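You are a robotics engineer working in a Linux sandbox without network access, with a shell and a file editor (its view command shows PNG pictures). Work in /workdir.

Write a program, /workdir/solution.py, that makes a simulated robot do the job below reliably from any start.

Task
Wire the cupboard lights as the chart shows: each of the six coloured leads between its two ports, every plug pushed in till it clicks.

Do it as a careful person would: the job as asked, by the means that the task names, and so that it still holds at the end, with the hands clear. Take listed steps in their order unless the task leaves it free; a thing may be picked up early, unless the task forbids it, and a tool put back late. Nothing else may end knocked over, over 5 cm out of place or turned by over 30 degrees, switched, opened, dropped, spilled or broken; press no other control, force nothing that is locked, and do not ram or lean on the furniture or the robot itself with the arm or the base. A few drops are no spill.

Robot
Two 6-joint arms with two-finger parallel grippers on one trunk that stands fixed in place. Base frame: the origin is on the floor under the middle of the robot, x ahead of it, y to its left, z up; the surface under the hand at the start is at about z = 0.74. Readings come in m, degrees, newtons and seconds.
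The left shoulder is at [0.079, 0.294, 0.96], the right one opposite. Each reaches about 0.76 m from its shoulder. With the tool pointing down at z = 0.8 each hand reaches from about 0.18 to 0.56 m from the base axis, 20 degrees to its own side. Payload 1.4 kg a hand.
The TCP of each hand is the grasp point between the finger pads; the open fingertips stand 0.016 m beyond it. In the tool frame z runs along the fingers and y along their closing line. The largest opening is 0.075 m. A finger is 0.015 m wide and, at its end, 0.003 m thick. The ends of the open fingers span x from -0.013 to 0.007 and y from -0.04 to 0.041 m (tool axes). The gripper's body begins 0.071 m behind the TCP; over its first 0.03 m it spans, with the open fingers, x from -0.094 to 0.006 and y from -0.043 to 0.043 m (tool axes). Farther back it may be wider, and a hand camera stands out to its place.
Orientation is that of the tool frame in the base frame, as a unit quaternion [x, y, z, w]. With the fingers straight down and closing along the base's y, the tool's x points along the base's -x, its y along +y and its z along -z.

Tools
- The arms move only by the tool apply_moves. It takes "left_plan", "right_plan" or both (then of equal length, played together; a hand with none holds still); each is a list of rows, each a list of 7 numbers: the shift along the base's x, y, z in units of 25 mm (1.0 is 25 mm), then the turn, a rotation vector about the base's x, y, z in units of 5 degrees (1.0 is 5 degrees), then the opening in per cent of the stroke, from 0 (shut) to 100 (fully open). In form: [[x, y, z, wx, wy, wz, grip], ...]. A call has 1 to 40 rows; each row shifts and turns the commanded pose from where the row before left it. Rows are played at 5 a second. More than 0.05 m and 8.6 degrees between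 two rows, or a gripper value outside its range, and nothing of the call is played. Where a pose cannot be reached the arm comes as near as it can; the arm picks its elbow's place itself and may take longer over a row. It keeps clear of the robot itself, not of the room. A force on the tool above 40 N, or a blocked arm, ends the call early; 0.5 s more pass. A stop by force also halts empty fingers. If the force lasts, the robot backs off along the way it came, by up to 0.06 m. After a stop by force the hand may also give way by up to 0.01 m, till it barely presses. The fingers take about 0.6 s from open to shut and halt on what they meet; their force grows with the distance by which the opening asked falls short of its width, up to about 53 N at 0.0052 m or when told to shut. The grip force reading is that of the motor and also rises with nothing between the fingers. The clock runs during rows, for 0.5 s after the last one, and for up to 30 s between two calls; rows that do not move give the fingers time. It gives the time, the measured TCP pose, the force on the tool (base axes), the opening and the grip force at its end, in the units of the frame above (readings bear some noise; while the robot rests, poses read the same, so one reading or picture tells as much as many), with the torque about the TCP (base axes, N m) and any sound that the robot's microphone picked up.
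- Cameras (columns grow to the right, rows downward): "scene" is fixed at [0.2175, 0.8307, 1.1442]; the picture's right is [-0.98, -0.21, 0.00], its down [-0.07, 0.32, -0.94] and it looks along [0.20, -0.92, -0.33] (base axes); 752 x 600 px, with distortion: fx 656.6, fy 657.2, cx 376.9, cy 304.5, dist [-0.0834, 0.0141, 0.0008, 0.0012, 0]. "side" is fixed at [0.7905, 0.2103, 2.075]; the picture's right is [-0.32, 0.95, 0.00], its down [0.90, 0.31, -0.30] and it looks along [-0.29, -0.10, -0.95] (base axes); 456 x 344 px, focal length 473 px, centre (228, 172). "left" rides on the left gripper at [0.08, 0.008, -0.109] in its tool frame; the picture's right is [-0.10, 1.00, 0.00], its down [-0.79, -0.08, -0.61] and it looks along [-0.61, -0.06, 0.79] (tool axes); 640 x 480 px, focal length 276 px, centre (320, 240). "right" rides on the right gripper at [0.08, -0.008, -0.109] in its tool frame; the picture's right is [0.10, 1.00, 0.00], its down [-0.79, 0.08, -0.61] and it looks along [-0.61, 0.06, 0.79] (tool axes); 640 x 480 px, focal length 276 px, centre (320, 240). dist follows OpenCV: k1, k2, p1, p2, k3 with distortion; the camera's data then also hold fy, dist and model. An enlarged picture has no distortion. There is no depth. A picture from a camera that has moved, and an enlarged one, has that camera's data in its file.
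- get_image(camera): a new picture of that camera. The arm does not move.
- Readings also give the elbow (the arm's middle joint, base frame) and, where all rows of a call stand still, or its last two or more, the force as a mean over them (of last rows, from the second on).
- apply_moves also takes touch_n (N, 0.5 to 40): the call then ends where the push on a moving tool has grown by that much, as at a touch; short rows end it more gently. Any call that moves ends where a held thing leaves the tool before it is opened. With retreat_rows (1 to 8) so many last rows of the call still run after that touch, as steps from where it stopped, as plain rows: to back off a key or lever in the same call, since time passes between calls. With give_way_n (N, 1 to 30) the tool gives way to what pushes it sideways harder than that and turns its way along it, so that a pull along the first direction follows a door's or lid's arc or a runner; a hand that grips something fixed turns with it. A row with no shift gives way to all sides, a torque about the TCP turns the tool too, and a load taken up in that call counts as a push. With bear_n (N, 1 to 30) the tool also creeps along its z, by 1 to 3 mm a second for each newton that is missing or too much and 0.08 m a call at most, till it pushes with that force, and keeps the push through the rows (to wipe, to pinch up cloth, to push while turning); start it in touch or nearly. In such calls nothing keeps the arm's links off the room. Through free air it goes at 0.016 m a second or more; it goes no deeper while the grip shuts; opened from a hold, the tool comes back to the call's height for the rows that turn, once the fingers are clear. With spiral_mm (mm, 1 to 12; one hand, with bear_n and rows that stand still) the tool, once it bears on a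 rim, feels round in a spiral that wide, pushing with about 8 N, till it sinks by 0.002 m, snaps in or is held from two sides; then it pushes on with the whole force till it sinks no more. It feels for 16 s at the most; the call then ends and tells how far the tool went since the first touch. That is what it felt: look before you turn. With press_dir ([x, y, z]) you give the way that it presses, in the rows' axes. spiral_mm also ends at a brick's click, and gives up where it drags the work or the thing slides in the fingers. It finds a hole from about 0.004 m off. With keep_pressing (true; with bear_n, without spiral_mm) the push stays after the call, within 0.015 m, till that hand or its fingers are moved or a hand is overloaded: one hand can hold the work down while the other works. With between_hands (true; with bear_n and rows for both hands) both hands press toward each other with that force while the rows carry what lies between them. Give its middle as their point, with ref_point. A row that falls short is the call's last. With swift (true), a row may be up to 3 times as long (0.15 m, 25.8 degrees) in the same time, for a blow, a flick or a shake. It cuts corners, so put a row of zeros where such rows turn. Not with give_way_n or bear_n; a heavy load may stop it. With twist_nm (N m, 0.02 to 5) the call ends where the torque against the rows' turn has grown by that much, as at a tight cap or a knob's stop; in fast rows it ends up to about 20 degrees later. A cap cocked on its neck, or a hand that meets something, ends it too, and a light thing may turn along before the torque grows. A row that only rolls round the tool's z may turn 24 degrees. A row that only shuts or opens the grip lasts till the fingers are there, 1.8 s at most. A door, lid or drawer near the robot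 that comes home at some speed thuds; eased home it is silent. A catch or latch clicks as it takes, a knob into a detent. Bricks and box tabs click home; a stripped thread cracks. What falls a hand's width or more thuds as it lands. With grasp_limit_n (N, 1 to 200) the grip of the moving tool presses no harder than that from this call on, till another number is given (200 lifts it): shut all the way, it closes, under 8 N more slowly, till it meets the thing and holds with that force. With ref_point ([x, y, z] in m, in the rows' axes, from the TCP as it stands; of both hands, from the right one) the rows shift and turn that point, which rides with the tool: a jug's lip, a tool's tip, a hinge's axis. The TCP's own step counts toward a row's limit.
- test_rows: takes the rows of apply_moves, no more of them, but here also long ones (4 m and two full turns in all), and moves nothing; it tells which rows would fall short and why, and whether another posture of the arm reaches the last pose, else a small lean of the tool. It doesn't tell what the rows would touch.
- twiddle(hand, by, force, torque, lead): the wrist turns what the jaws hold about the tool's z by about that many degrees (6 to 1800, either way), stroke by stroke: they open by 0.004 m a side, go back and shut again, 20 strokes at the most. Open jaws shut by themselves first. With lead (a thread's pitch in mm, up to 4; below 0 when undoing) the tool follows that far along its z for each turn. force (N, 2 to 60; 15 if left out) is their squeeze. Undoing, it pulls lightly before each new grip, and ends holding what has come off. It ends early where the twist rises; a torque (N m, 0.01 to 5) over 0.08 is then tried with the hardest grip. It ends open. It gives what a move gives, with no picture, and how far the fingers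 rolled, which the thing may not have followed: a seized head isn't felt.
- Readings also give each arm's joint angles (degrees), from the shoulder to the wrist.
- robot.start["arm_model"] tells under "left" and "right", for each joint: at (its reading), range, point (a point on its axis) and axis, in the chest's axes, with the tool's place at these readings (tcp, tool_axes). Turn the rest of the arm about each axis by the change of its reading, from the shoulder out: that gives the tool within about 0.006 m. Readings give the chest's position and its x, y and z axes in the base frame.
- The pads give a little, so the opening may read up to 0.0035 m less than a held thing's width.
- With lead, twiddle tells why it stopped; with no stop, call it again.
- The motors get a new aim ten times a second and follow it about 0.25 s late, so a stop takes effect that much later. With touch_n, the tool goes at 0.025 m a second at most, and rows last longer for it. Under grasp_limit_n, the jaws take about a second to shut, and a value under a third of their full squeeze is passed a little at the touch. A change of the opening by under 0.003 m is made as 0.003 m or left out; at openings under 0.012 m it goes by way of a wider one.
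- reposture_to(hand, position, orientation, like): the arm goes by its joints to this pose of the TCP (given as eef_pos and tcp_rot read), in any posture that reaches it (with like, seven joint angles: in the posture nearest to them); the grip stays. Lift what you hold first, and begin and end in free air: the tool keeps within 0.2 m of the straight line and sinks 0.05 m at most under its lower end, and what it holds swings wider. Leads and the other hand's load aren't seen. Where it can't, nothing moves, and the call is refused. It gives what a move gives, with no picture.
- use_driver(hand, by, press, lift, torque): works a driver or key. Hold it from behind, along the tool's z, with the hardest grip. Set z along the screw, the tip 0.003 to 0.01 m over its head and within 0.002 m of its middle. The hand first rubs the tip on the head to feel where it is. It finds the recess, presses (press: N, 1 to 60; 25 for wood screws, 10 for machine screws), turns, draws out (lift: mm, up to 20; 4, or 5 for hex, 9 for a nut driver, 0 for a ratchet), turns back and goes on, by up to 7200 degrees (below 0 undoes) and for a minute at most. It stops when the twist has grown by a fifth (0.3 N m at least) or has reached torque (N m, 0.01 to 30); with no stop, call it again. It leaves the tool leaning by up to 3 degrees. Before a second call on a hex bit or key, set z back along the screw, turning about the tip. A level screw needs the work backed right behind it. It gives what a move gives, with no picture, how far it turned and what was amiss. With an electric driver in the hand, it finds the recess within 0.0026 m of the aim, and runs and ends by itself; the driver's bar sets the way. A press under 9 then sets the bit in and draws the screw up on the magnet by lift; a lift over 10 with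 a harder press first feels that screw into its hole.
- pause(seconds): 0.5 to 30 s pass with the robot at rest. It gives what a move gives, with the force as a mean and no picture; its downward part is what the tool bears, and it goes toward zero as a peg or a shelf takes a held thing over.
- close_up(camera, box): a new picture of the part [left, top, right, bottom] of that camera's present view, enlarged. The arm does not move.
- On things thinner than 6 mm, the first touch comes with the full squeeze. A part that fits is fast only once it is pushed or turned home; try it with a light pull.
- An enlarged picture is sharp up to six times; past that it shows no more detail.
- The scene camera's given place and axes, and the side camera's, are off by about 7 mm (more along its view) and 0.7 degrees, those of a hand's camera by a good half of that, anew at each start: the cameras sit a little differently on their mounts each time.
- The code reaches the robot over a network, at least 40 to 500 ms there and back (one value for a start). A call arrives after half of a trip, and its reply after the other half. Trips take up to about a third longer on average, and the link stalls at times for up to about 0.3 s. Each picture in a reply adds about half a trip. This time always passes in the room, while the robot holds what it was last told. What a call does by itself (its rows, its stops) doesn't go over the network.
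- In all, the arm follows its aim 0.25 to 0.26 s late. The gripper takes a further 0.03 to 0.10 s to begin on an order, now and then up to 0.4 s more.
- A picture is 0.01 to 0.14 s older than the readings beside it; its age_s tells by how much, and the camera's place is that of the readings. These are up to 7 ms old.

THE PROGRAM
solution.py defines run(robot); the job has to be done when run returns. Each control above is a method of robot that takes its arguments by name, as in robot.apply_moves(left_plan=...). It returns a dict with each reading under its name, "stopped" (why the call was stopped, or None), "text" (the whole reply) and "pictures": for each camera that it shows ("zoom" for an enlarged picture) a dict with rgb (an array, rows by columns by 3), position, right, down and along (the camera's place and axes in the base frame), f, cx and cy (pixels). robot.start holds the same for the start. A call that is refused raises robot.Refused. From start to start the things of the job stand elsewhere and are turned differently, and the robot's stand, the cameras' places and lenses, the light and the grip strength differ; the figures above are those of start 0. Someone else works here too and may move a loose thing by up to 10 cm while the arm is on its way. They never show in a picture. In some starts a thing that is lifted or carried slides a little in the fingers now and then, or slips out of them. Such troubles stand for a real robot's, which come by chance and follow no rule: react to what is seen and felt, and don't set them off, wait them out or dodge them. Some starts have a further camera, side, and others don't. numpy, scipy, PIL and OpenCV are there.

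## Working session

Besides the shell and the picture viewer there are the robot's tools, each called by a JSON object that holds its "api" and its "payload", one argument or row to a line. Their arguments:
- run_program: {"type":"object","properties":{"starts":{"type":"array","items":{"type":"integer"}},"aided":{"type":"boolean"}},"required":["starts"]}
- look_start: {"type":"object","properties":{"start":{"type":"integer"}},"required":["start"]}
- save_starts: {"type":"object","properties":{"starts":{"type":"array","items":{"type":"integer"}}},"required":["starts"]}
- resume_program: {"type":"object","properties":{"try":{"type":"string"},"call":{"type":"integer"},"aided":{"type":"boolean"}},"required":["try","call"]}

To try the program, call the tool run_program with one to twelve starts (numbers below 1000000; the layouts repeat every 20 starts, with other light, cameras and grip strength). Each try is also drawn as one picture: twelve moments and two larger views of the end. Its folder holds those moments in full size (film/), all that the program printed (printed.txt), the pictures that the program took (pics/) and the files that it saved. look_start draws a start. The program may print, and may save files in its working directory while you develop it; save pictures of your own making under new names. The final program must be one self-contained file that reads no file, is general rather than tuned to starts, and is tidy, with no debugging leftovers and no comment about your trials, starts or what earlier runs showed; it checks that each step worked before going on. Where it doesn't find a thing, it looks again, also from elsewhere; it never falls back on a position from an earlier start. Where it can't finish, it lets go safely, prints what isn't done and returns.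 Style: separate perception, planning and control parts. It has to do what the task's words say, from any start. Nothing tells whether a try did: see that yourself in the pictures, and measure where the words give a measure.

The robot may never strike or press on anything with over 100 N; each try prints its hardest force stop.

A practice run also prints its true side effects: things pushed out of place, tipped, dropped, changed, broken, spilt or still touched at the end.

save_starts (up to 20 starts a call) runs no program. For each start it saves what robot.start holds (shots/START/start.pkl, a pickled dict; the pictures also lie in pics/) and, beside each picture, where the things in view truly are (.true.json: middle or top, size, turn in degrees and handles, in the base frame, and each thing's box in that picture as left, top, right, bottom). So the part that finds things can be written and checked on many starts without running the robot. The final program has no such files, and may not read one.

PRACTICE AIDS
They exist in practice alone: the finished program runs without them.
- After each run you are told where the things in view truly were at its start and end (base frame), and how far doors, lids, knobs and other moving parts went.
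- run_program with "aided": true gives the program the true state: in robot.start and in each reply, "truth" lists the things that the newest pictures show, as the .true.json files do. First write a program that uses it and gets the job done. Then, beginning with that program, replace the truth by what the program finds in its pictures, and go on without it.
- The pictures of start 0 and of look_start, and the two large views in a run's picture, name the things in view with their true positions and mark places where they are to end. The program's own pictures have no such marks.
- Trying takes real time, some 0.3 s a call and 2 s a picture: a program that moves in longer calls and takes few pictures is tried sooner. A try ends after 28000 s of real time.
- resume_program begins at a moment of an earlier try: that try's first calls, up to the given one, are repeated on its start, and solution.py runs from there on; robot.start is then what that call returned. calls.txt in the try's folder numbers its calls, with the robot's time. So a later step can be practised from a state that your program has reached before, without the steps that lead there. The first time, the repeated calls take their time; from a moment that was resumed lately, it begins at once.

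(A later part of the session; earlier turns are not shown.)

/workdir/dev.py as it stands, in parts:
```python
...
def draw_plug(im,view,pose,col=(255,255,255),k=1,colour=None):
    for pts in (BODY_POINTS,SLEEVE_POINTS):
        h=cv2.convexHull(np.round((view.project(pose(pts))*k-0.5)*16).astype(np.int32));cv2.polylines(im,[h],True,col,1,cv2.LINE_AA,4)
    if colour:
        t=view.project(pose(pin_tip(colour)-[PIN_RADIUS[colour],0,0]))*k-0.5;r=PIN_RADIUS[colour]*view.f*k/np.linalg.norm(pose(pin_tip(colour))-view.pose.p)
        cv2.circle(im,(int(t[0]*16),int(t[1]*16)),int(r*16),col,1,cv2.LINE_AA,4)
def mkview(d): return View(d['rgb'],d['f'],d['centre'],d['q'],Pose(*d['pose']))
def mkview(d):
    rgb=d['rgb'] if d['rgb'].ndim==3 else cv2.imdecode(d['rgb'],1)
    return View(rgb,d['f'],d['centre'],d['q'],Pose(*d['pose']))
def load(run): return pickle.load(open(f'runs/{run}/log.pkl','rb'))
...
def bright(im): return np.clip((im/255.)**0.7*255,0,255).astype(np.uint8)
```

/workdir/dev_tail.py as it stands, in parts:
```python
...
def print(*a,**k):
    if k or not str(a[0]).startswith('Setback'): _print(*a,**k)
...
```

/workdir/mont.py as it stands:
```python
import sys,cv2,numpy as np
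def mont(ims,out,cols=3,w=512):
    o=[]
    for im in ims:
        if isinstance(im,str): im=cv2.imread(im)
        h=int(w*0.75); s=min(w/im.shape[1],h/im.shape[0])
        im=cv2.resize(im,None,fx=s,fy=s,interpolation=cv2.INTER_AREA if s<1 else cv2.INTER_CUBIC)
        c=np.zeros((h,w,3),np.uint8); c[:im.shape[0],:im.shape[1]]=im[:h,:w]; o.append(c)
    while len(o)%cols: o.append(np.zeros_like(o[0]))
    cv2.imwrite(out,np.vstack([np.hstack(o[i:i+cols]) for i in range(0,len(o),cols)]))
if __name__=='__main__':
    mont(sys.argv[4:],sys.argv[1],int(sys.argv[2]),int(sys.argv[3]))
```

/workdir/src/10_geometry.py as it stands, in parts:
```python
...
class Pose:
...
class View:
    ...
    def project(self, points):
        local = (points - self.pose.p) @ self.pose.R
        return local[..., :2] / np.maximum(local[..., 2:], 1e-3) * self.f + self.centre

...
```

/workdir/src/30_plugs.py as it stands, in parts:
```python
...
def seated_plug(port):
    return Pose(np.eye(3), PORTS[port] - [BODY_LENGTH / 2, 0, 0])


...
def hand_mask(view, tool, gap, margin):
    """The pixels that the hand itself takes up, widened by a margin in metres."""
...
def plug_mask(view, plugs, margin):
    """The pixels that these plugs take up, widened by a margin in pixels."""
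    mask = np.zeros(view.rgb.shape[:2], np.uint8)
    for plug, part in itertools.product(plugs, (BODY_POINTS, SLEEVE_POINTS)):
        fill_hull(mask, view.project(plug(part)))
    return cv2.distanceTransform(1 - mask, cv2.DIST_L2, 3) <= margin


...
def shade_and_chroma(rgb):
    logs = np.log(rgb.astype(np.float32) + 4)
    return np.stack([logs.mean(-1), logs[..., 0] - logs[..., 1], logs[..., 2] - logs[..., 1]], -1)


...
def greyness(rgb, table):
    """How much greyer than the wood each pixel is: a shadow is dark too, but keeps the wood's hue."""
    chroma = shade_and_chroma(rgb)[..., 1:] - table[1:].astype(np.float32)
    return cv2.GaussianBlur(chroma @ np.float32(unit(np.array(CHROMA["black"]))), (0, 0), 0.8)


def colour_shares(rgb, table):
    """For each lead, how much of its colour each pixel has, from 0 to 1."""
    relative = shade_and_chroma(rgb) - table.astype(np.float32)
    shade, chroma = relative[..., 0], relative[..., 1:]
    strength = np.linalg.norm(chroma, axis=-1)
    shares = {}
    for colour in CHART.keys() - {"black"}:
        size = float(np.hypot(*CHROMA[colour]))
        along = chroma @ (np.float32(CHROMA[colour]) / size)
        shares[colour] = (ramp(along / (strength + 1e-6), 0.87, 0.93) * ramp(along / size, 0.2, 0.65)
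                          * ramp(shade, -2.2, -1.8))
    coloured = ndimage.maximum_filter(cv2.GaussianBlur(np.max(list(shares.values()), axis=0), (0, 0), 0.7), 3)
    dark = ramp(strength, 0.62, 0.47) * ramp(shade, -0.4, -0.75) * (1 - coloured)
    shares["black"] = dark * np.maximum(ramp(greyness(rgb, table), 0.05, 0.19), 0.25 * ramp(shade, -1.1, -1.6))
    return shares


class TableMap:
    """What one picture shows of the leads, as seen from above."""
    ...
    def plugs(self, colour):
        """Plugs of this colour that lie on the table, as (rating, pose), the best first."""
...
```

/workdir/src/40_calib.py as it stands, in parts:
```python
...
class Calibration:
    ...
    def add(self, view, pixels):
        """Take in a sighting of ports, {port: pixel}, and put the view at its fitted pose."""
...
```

View /workdir/v/l.png

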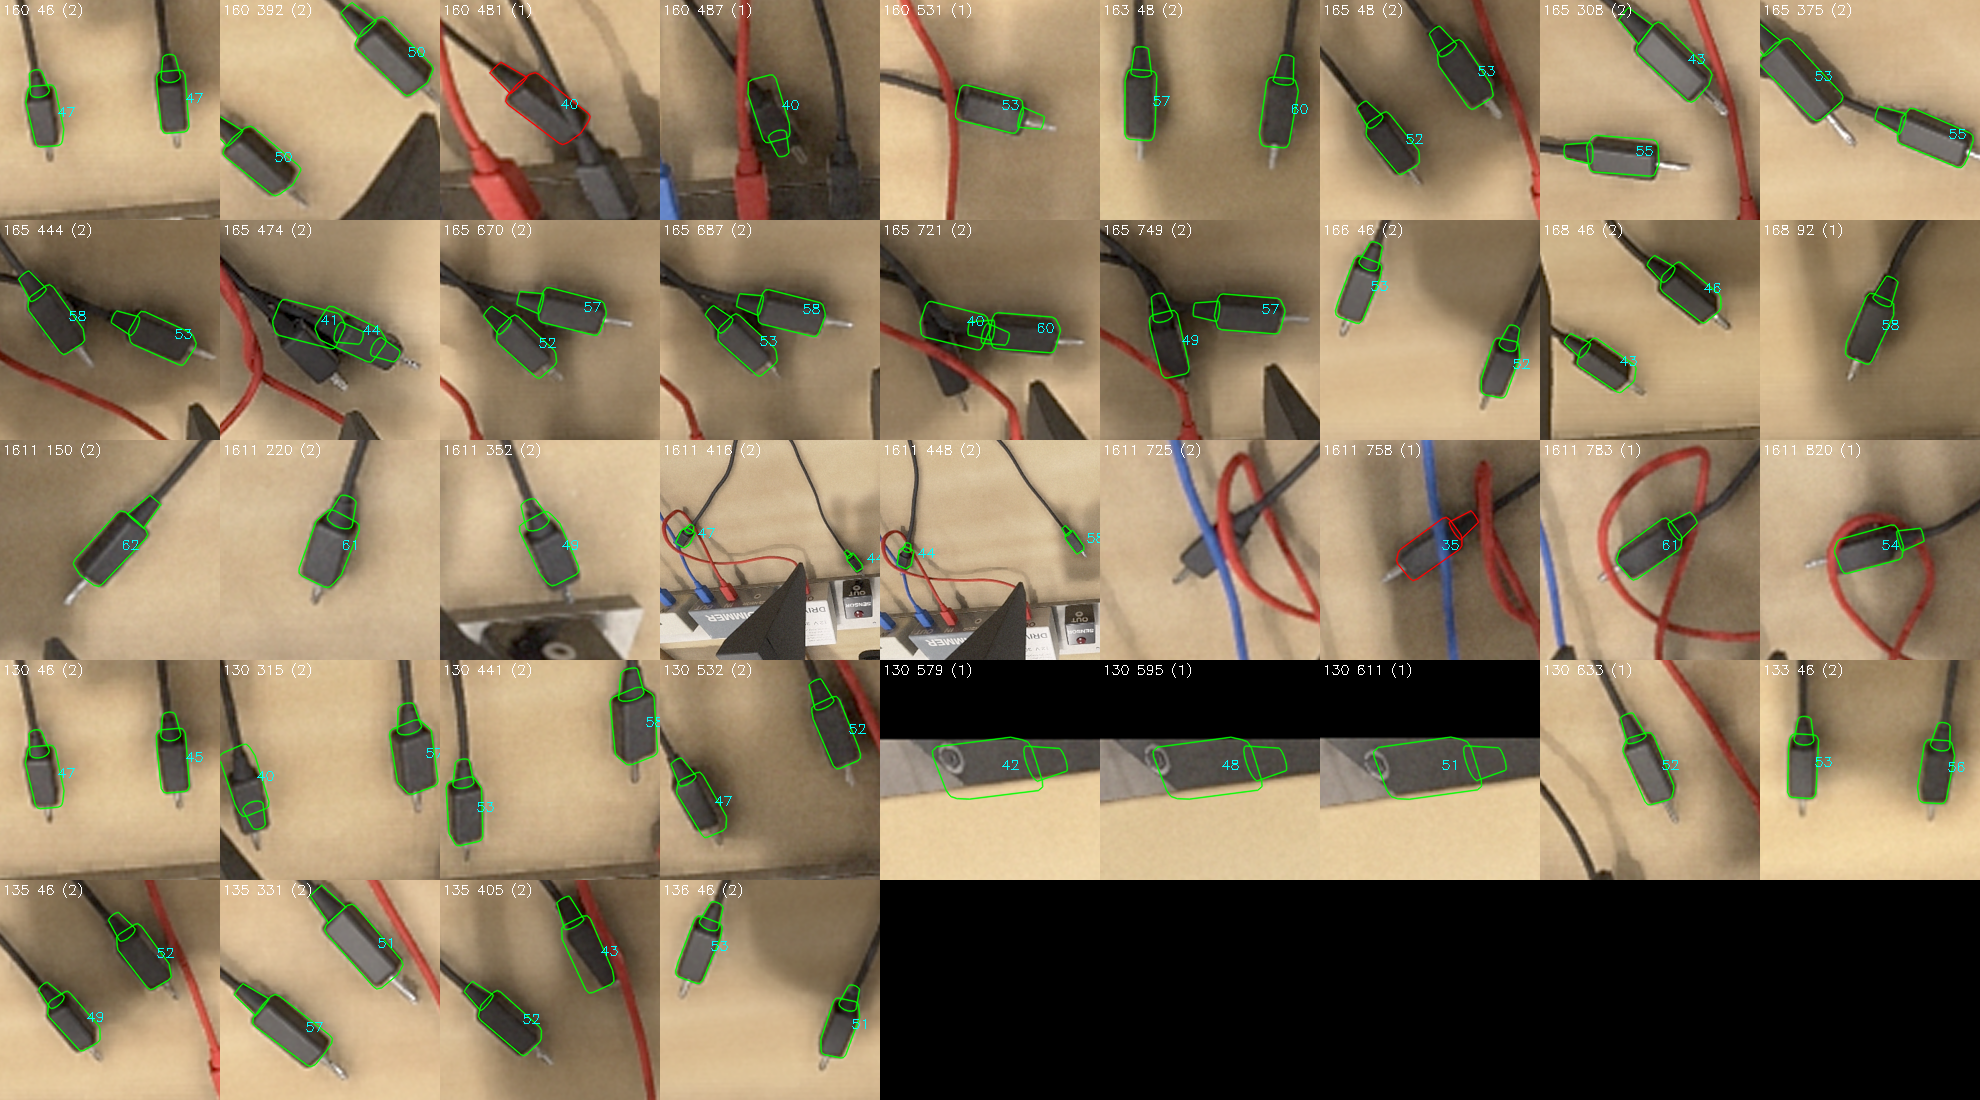

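```bash
cd /workdir && cat > t_bl.py <<'EOF'
from dev import *
ims=[]
for arg in sys.argv[1:]:
  run,ns=arg.split(':');ns=list(map(int,ns.split(',')))
  for r in load(run):
    if r.get('v') is not None and r['n'] in ns and r['tag'] in('lost','over','fit'):
        v=mkview(r['v']);t=r['table'];m=TableMap(v,hand_mask(v,Pose(*r['tool']),r['gap'],.003)|plug_mask(v,[seated_plug(p) for p in r.get('seated',[])],3),t)
        rel=shade_and_chroma(v.rgb)-t;g=greyness(v.rgb,t);b=colour_shares(v.rgb,t)['black']
        F=m.plugs('black');p=F[1 if r['n']==315 else 0][1];c=v.project(p.p).astype(int);h=int(.04*v.f/np.linalg.norm(p.p-v.pose.p))
        x0=int(np.clip(c[0]-h,0,640-2*h));y0=int(np.clip(c[1]-h,0,480-2*h));sl=np.s_[y0:y0+2*h,x0:x0+2*h]
        G=lambda a:cv2.cvtColor(np.uint8(np.clip(a,0,1)*255),cv2.COLOR_GRAY2BGR)
        col=[bright(v.rgb[...,::-1])[sl],G(-rel[...,0]/2)[sl],G((g+.1)/.5)[sl],G(b)[sl]]
        im=np.vstack([cv2.resize(a,(230,230)) for a in col]);cv2.putText(im,'%s %d'%(run[9:],r['n']),(2,14),0,.5,(255,255,255),1);ims.append(im);print(run,r['n'],t)
cv2.imwrite('v/l.png',np.hstack(ims))
EOF
python t_bl.py 016_start0:46,481,487,531 016_start5:474 016_start11:758 013_start0:315 016_start3:48
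```

```text
016_start0 46 [ 5.162   0.1861 -0.3417]
016_start0 481 [ 5.1471  0.1879 -0.3399]
016_start0 487 [ 5.1544  0.1905 -0.3435]
016_start0 531 [ 5.2132  0.1913 -0.3412]
016_start5 474 [ 5.2458  0.1625 -0.2893]
016_start11 758 [ 5.1061  0.1787 -0.2964]
013_start0 315 [ 5.1646  0.1823 -0.3429]
016_start3 48 [ 5.1048  0.178  -0.3608]
```

View /workdir/v/l.png

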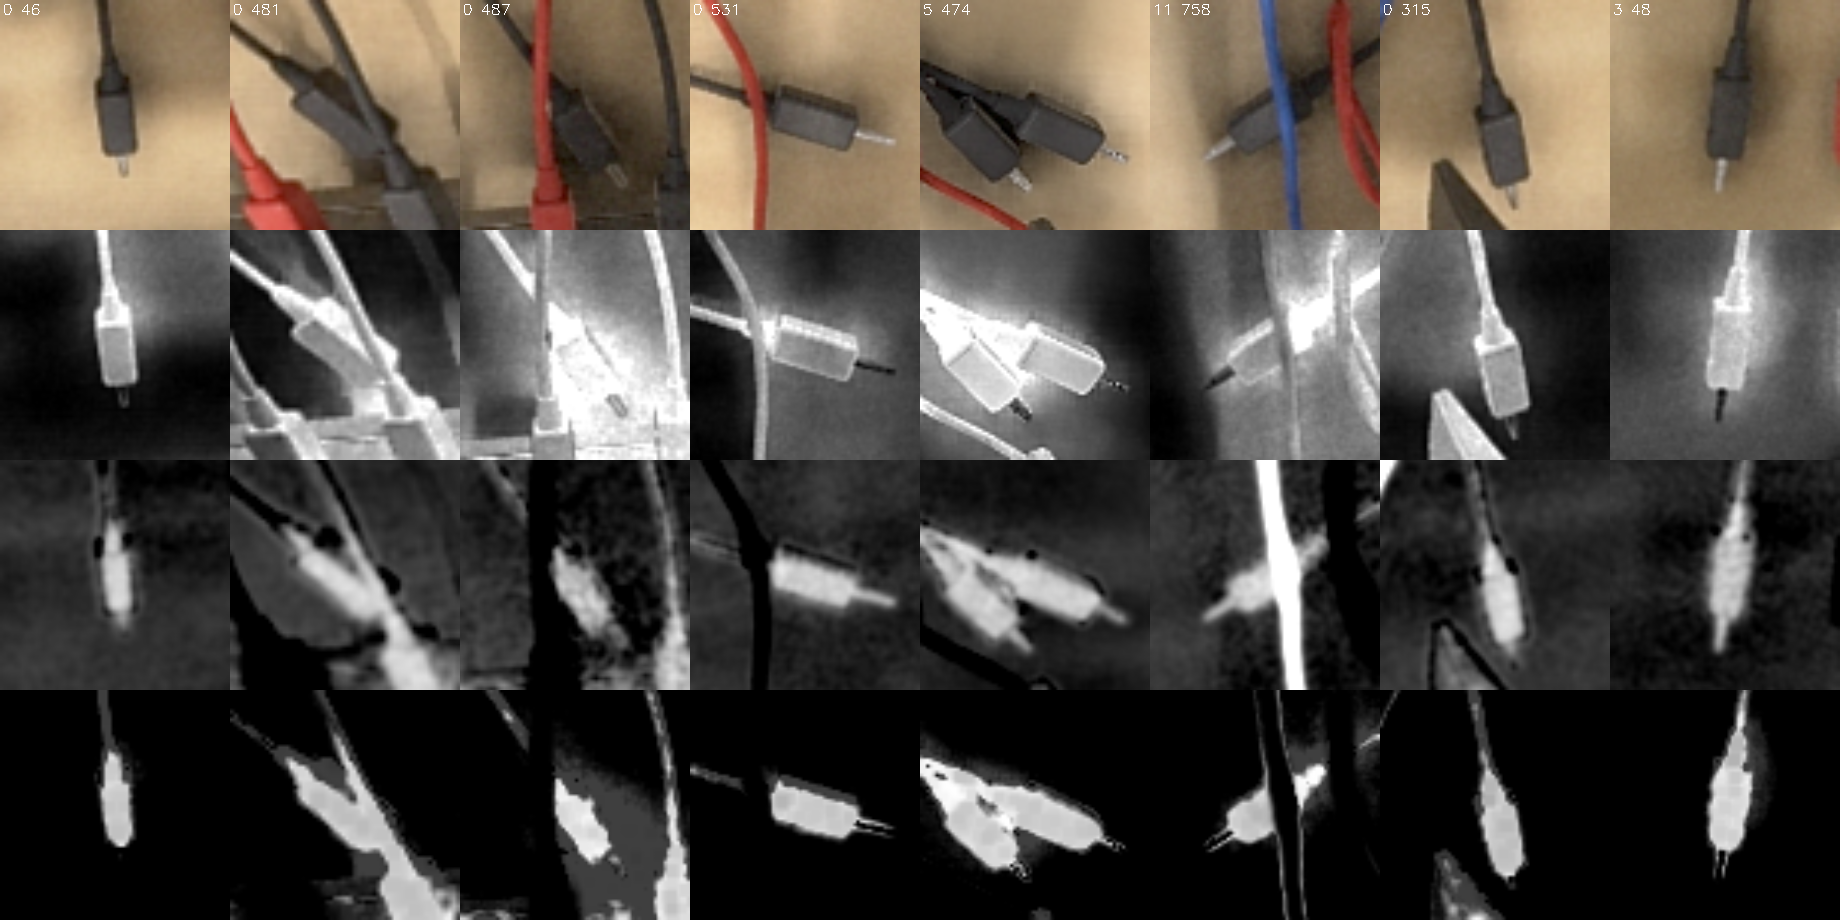

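```bash
cd /workdir && sed -i 's/ramp(shade, -0.4, -0.75) \* (1 - coloured)/ramp(shade, -0.4, -0.75) * ramp(coloured, 0.7, 0.25)/' src/30_plugs.py && python t_bl2.py top 016_start0 016_start3 016_start5 016_start6 016_start8 016_start11 013_start0 013_start3 013_start5 013_start6 && cp v/l.png v/l2.png && python t_bl2.py hover 016_start0 016_start3 016_start5 016_start6 016_start8 016_start11 013_start0 013_start3 013_start5 013_start6
```

```text
016_start11 726 none
69
60
```

View /workdir/v/l2.png

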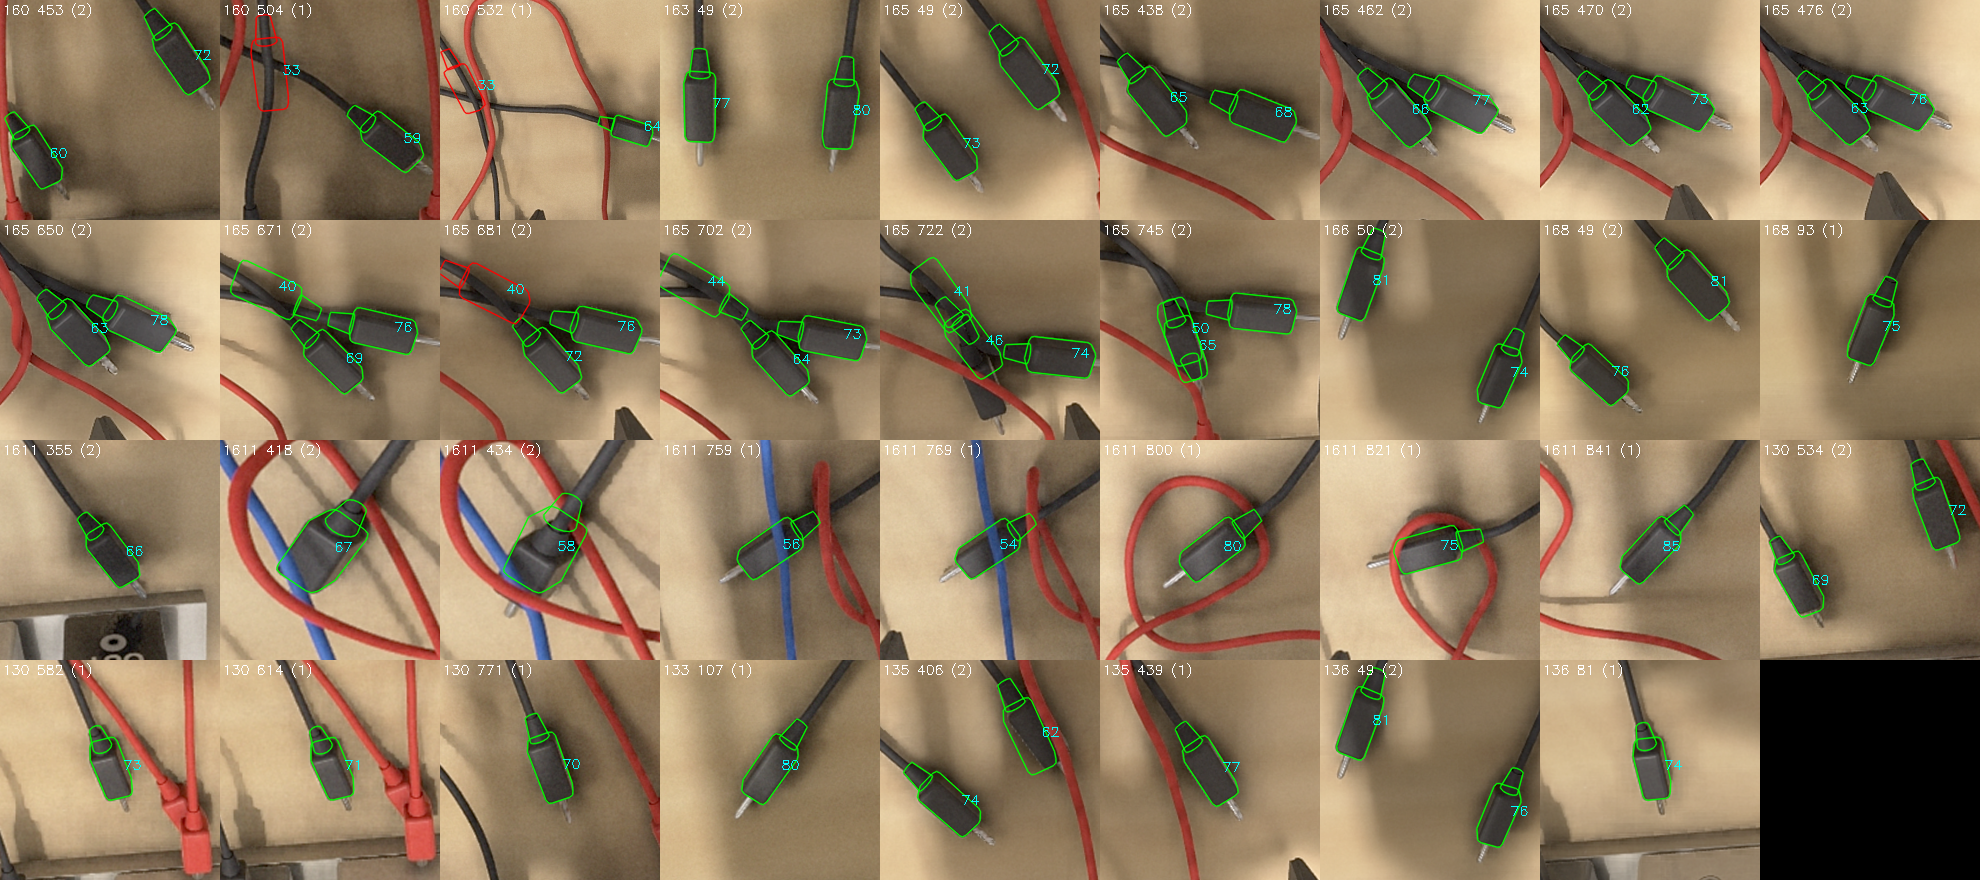

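View /workdir/v/l.png

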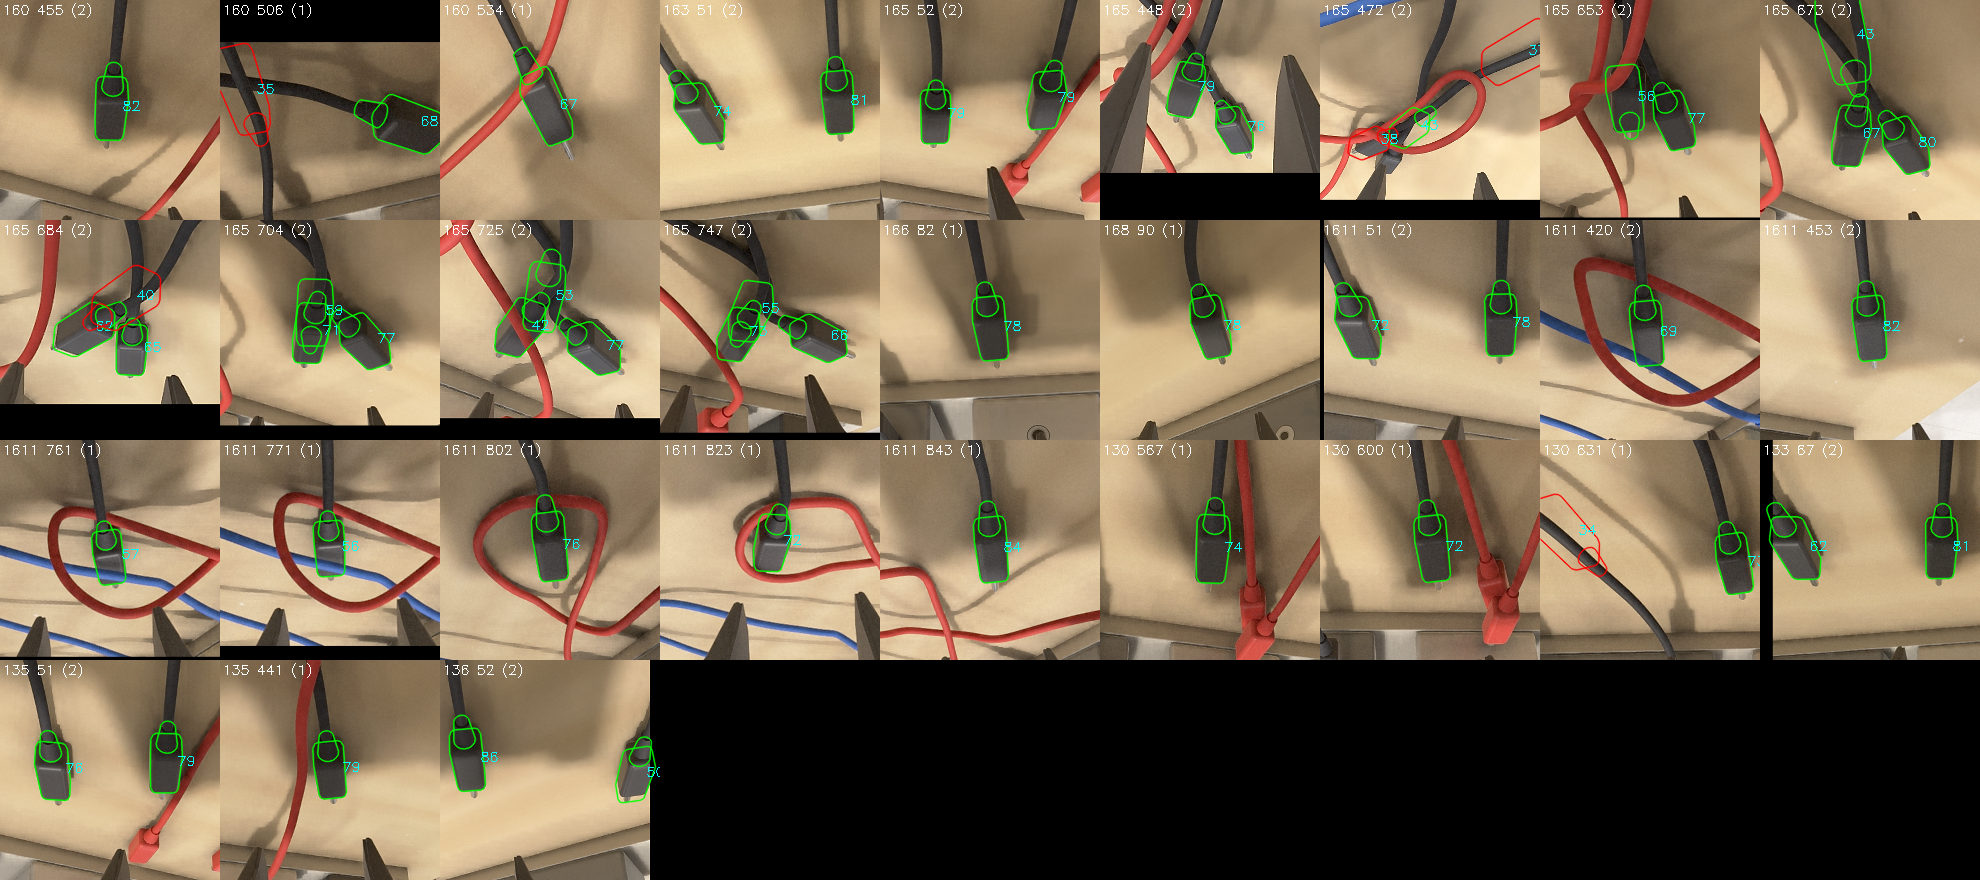

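```bash
cd /workdir && cat > pics_at.py <<'EOF'
from dev import *
ims=[]
for arg in sys.argv[1:]:
  run,ns=arg.split(':');L=load(run)
  for rng in ns.split(','):
    a,b=(map(int,rng.split('-')) if '-' in rng else (int(rng),)*2);done=set()
    for r in L:
      if r.get('v') is not None and a<=r['n']<=b and r['n'] not in done:
        done.add(r['n']);v=mkview(r['v']);im=bright(v.rgb[...,::-1]).copy()
        if 'plug' in r: draw_plug(im,v,Pose(*r['plug']),(0,255,255))
        cv2.putText(im,'%s %d %s %s'%(run[9:],r['n'],r['tag'],r.get('stage','')),(2,24),0,.9,(255,255,255),2);ims.append(im)
print(len(ims));mont(ims[:20],'v/l.png',4 if len(ims)<=16 else 5,480 if len(ims)<=16 else 400)
EOF
python pics_at.py 016_start5:323-350 016_start6:324-346,386-391; grep -n "^\[3[2-5][0-9]\]" runs/016_start5/log.txt | cut -c1-170 | sed -n 8,45p
```

```text
13
284:[331]    steer err [  3.3  -0.7 -17.2] z 35.1
285:[332]    steer err [ 6.3 -1.1 -4.1] z 20.1
286:[333]    steer err [ 6.1 -2.2 -0.9] z 17.1
287:[334]    steer err [ 6.5 -1.2 -1.2] z 17.1
288:[335]   hold err [ 8.3 -2.  -0.7] gap 0.0122 fr [0.2 0.8 0.5 0.4 0.4 0.2] sag [ 0.1 -1.   0.   0.7 -0.1  0.1]
289:[335] PLUG red 3
290:[338]   ports [2, 3] [-0.9 -0.9 -0.4]
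291:[338]   fit front [1.2 0.2 0.7] [-0.1  2.6 -0.1] support 0.8 1.0
292:[338] NOTE plain
293:[339]    push  0.0 tip [ -9.5   0.7 -25.2] goal [-11.   0.   0.] F [-1.0, 2.5, 0.0] rows 2
294:[340]    push  0.0 tip [ -8.2   1.3 -23. ] goal [-8.  0.  0.] F [0.0, -0.3, -2.4] rows 1
295:[341]    push  0.0 tip [ -4.   -0.6 -17.4] goal [-5.  0.  0.] F [-0.3, -0.1, -3.6] rows 1
296:[342]    push  0.0 tip [ -2.6   0.1 -15.3] goal [-3.  0.  0.] F [-1.1, -0.1, -3.3] rows 1
297:[343]    push  0.0 tip [ -2.7  -0.3 -23.3] goal [3. 0. 0.] F [-6.7, 4.9, 2.1] rows 3
298:[344]    push  2.0 tip [ -2.1   1.1 -19.1] goal [-2.7  0.   0. ] F [0.8, -1.9, -1.2] rows 2
299:[345]    push  3.0 tip [ -2.1  -0.3 -20. ] goal [-2.1  0.   0. ] F [-4.5, 1.5, -1.1] rows 24
300:[346]    push 10.0 tip [ -2.9  -1.1 -19.7] goal [-2.1  0.   0. ] F [-1.2, 0.2, 0.0] rows 15
301:[347]    push 13.0 tip [ -3.6  -2.1 -19.1] goal [-2.9  0.   0. ] F [1.1, -1.1, -0.7] rows 15
302:[348]    push 16.0 tip [ -3.5  -1.4 -18.2] goal [-3.6  0.   0. ] F [0.6, -0.7, -0.5] rows 15
303:[350]    push  0.0 tip [ -6.9   1.  -16.4] goal [-9.  0.  0.] F [-0.8, 0.9, -0.1] rows 2
304:[351]    * stopped in row 4 (left hand): the force on the tool passed its limit at 40 N (the readings are from after the stop); the commanded pose is now the mea
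305:[353]    steer err [-2.2 -1.2  2.7] z 19.1
306:[355] SETBACK red stopped in row 4 (left hand): the force on the tool passed its limit at 40 N (the readings are from after the stop); the commanded pose is now the m
307:[355] PICK ANEW red 3
308:[358] CHECK 3 {1, 2, 3}
```

View /workdir/v/l.png

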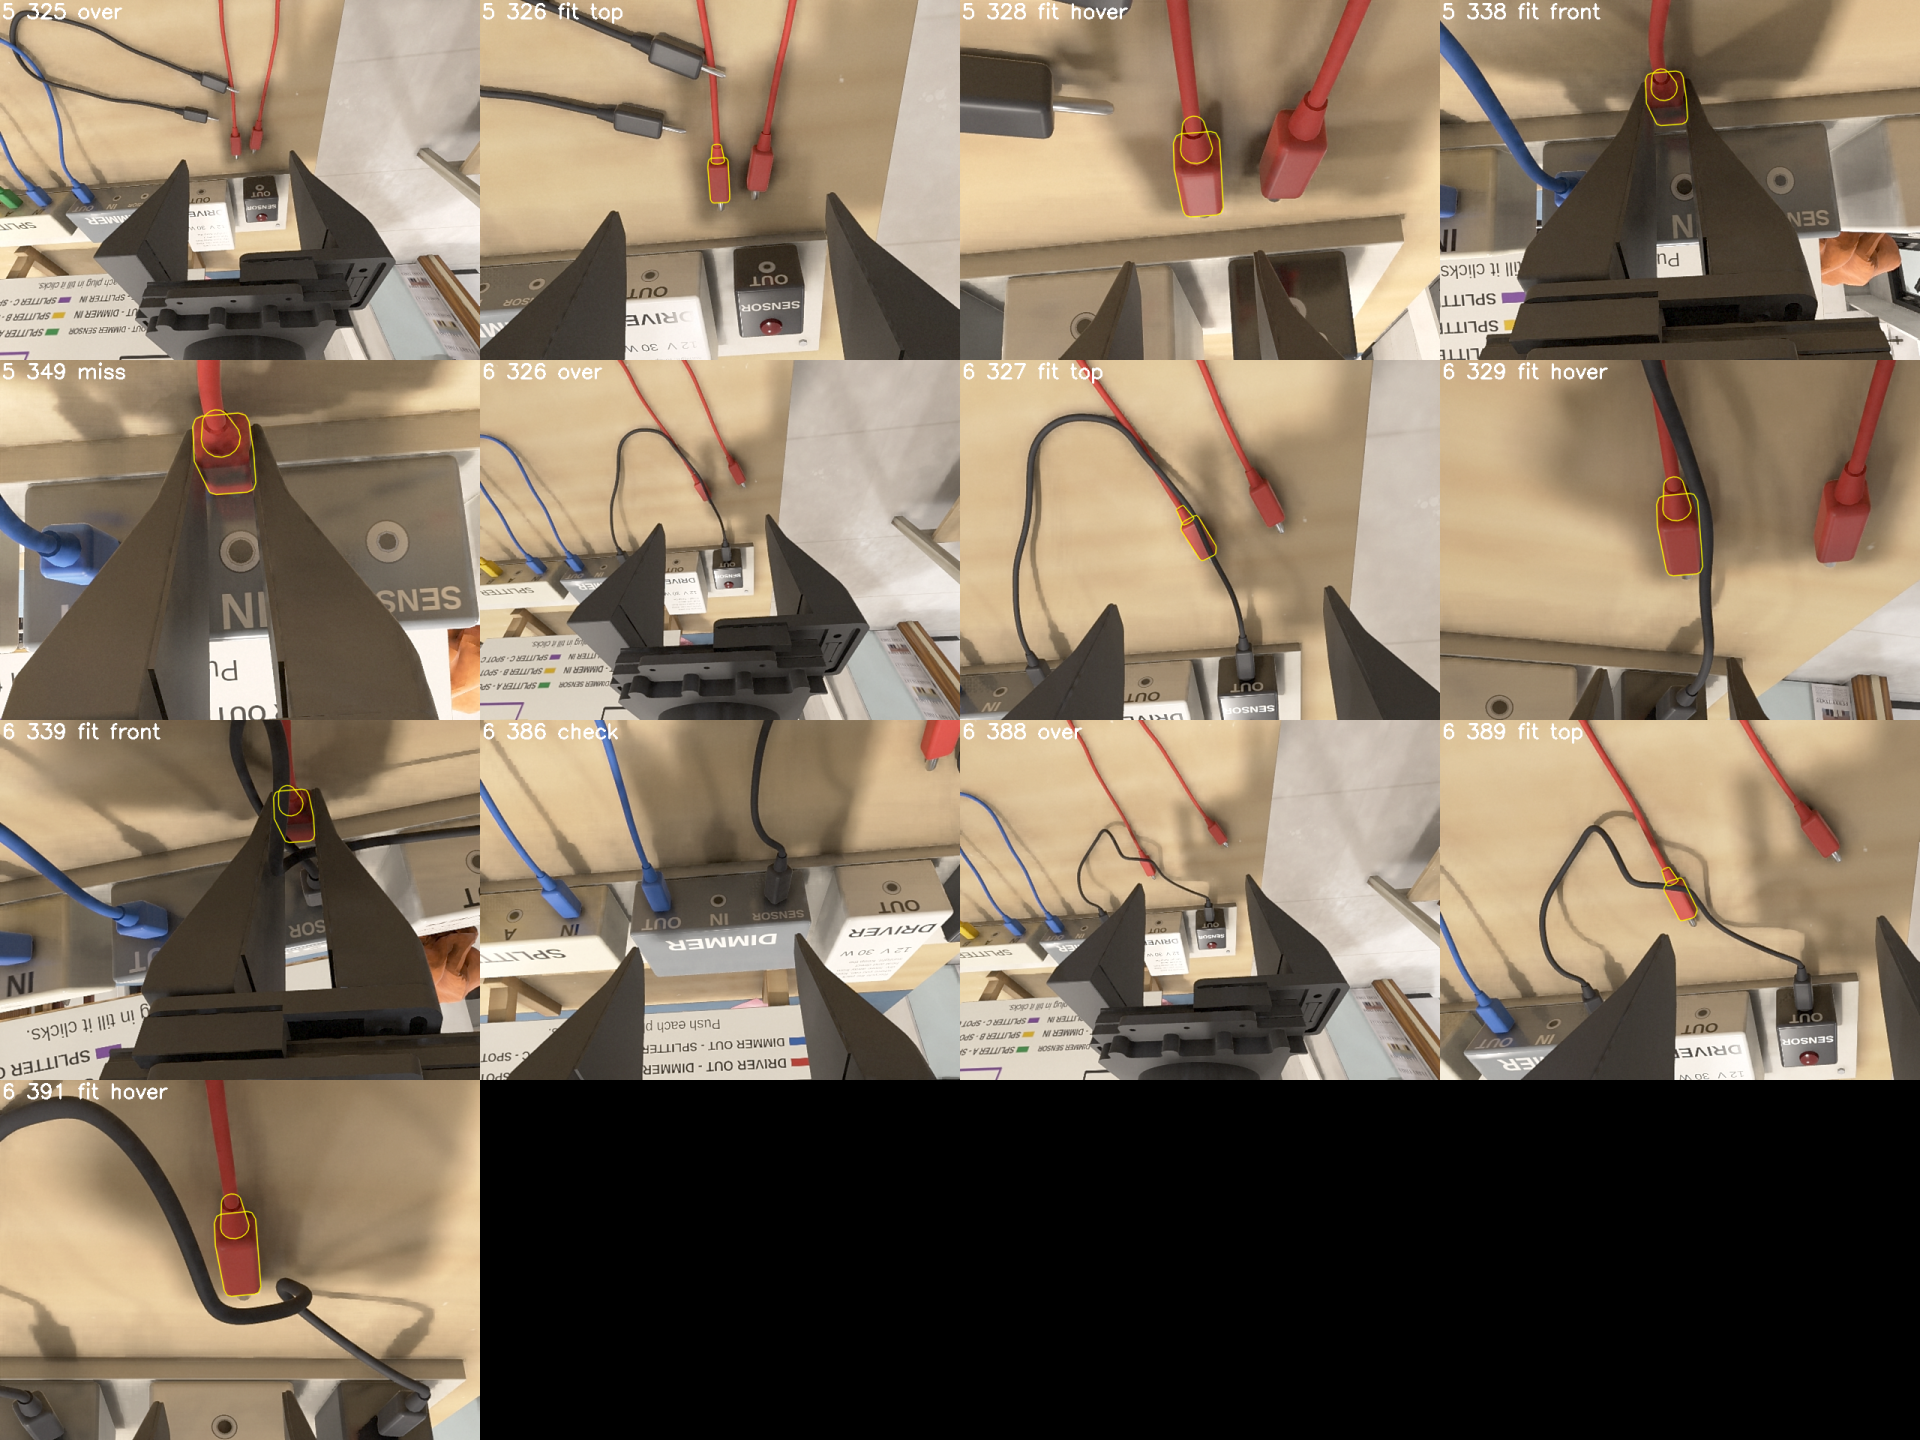

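```bash
cd /workdir && cat > t_calls.py <<'EOF'
from dev import *
run,a,b=sys.argv[1],int(sys.argv[2]),int(sys.argv[3])
for r in load(run):
    if r['tag']=='call' and a<=r['n']<=b: print(r['n'],r['side'],len(r['aims']),'q',np.degrees(r['q']).round(1),'lead',np.degrees(r['aims'][-1]-r['q']).round(1),'tool',(r['tool'][1]*1e3).round(0),'F',r['F'],'t %.1f'%r['time'])
EOF
python t_calls.py 016_start5 305 342; python -c "
import pickle,numpy as np;s=pickle.load(open('shots/5/start.pkl','rb'));print(s['arm_model']['left']['range'])"
```

```text
305 right 5 q [ 35.5  32.1 101.7  18.9 108.6  31.2] lead [ 0.4 -1.1  0.2  0.5  0.7  0.6] tool [ -45. -241.   93.] F [1.6, 0.2, -1.2] t 588.1
306 right 14 q [-22.7   7.5  93.   81.9  89.4 -21.3] lead [-0.   0.5 -0.9  0.6  0.2 -0.6] tool [-201. -601.  259.] F [-2.7, 1.6, -2.6] t 591.5
307 left 9 q [18.6 27.6 94.3 56.5 91.4 18.4] lead [-0.  -1.6 -3.1  4.8 -0.1  0. ] tool [-104.   -4.  137.] F [-4.1, 1.8, -0.4] t 594.0
311 left 8 q [ 25.8  21.6 133.8 -10.3 105.4  21.8] lead [ 0.3 -4.9  0.1  6.   0.3  0.1] tool [-81. -21.  47.] F [0.5, -0.7, 2.1] t 597.9
313 left 4 q [ 25.9  25.4 135.2 -15.4 105.3  21.6] lead [ 0.1 -5.4  0.6  5.6 -0.2 -0.2] tool [-85. -20.  26.] F [0.6, 0.7, 1.8] t 599.7
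314 left 4 q [ 26.1  27.1 135.7 -17.  105.6  21.5] lead [-0.1 -4.5  0.7  4.9 -0.5 -0.2] tool [-88. -19.  17.] F [-3.2, 0.7, 7.9] t 601.2
315 left 3 q [ 25.9  27.  136.  -17.5 105.6  21.3] lead [-0.1 -5.2  0.9  5.3 -0.8 -0.2] tool [-88. -18.  17.] F [-2.2, 0.4, 7.4] t 602.4
316 left 6 q [ 26.2  27.3 136.6 -18.8 106.2  21.3] lead [-0.2 -1.1  0.7  2.4 -1.2  0.1] tool [-88. -18.  16.] F [-16.1, 5.1, 29.4] t 604.2
317 left 3 q [ 26.2  27.3 136.6 -18.9 106.2  21.3] lead [-0.4 -2.   0.9  2.6 -1.7  0.2] tool [-88. -18.  16.] F [-12.4, 2.4, 24.7] t 605.5
318 left 3 q [ 26.2  27.3 136.6 -18.9 106.2  21.3] lead [-0.4 -2.   0.9  2.6 -1.7  0.1] tool [-88. -18.  16.] F [-11.7, 3.7, 24.2] t 606.7
319 left 2 q [ 26.2  28.4 136.6 -22.9 106.3  21.4] lead [-0.4 -3.2  0.9  6.5 -1.7  0.1] tool [-78. -23.  16.] F [-6.6, 1.2, 12.5] t 607.9
320 left 3 q [ 26.2  28.4 136.6 -22.9 106.1  21.2] lead [-0.3 -3.9  0.9  7.3 -1.6  0.1] tool [-78. -23.  16.] F [-4.5, 0.0, 9.7] t 609.1
321 left 7 q [ 29.   27.2 142.4 -30.1 109.1  24.2] lead [ 0.6 -6.   2.2 11.4 -1.9  0.8] tool [-94. -28.  16.] F [2.8, -0.2, 3.1] t 611.1
322 left 2 q [ 29.   27.2 142.5 -30.6 108.3  24.3] lead [ 0.5 -6.   2.1 11.9 -1.1  0.8] tool [-94. -30.  16.] F [2.3, 0.0, 3.1] t 612.4
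323 left 8 q [ 30.5  12.6 142.7 -16.3 109.3  25.4] lead [ 0.1 -6.7 -1.2  8.4 -0.   0.1] tool [-103.  -33.   73.] F [1.7, -1.5, -2.0] t 614.6
324 left 8 q [20.7 28.3 93.2 56.3 91.8 20.8] lead [-0.2 -1.3 -3.4  5.5 -0.5 -0.4] tool [-102.  -18.  136.] F [-3.7, 0.8, -0.7] t 616.8
327 left 8 q [ 25.3  24.8 128.6  -9.1 104.1  19.3] lead [ 0.2 -4.4 -0.2  6.1  0.1 -0.4] tool [-60. -29.  48.] F [-2.8, 1.1, 2.2] t 620.0
329 left 4 q [ 25.3  28.  130.1 -13.5 103.9  19. ] lead [ 0.2 -4.8  0.4  5.4 -0.2 -0.6] tool [-64. -28.  28.] F [-0.3, -0.7, 1.6] t 621.8
330 left 4 q [ 25.4  29.4 131.2 -15.2 103.9  18.7] lead [ 0.2 -4.3  0.5  5.2 -0.3 -0.2] tool [-70. -25.  17.] F [-3.2, 1.8, 7.5] t 623.2
331 left 3 q [ 25.4  29.4 131.  -15.2 103.7  18.3] lead [ 0.3 -5.1 -0.5  5.1 -0.5 -0.1] tool [-69. -26.  18.] F [-3.0, 1.5, 0.7] t 624.5
332 left 6 q [ 25.5  30.  131.2 -17.  104.2  18.5] lead [ 0.1 -1.7  0.5  2.9 -0.6  0.1] tool [-67. -27.  16.] F [-11.4, 3.7, 18.9] t 626.3
333 left 3 q [ 25.7  30.  131.1 -16.9 104.2  18.4] lead [ 0.  -2.7  0.9  3.  -1.   0.1] tool [-67. -28.  16.] F [-8.5, 3.2, 18.1] t 627.5
334 left 3 q [ 25.5  30.  131.3 -17.2 104.1  18.3] lead [-0.  -2.7  0.7  3.4 -0.9  0.3] tool [-66. -27.  16.] F [-8.4, 2.6, 17.5] t 628.7
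335 left 2 q [ 25.5  30.2 131.2 -17.6 104.1  18.4] lead [-0.  -2.8  0.8  3.7 -1.   0.2] tool [-65. -28.  16.] F [-6.0, 1.1, 13.1] t 630.0
336 left 14 q [ 47.8  41.8 101.2   8.7 117.3  41.2] lead [ 0.6 -3.  -0.8  3.9  0.5  0.8] tool [ -76. -197.   32.] F [-2.3, 2.2, 1.7] t 633.4
337 left 20 q [ 45.4  47.9  94.    8.  117.3  38.9] lead [ 0.1 -3.6  0.7  3.6 -0.8  0.2] tool [ -42. -202.   18.] F [0.1, 0.0, 0.5] t 638.1
339 left 4 q [ 45.5  47.   95.6   6.4 118.1  38.4] lead [ 0.2 -4.  -0.1  3.9 -0.2 -0.1] tool [ -43. -200.   20.] F [-1.0, 2.5, 0.0] t 639.8
340 left 3 q [ 45.4  46.8  95.6   6.3 118.4  38. ] lead [ 0.1 -5.  -0.5  4.4  0.1  0.1] tool [ -42. -199.   21.] F [0.0, -0.3, -2.4] t 641.0
341 left 3 q [ 45.2  46.5  94.8   6.9 118.2  37.9] lead [ 0.  -4.8 -0.6  4.3 -0.4  0.1] tool [ -38. -201.   27.] F [-0.3, -0.1, -3.6] t 642.2
342 left 3 q [ 45.   46.4  94.5   7.3 118.1  37.9] lead [ 0.  -4.9 -0.9  4.2 -0.4 -0.2] tool [ -36. -200.   29.] F [-1.1, -0.1, -3.3] t 643.4
[[-148.0, 173.0], [-88.0, 118.0], [0.0, 0.0], [2.0, 175.0], [-88.0, 88.0], [2.0, 178.0], [-118.0, 118.0]]
```

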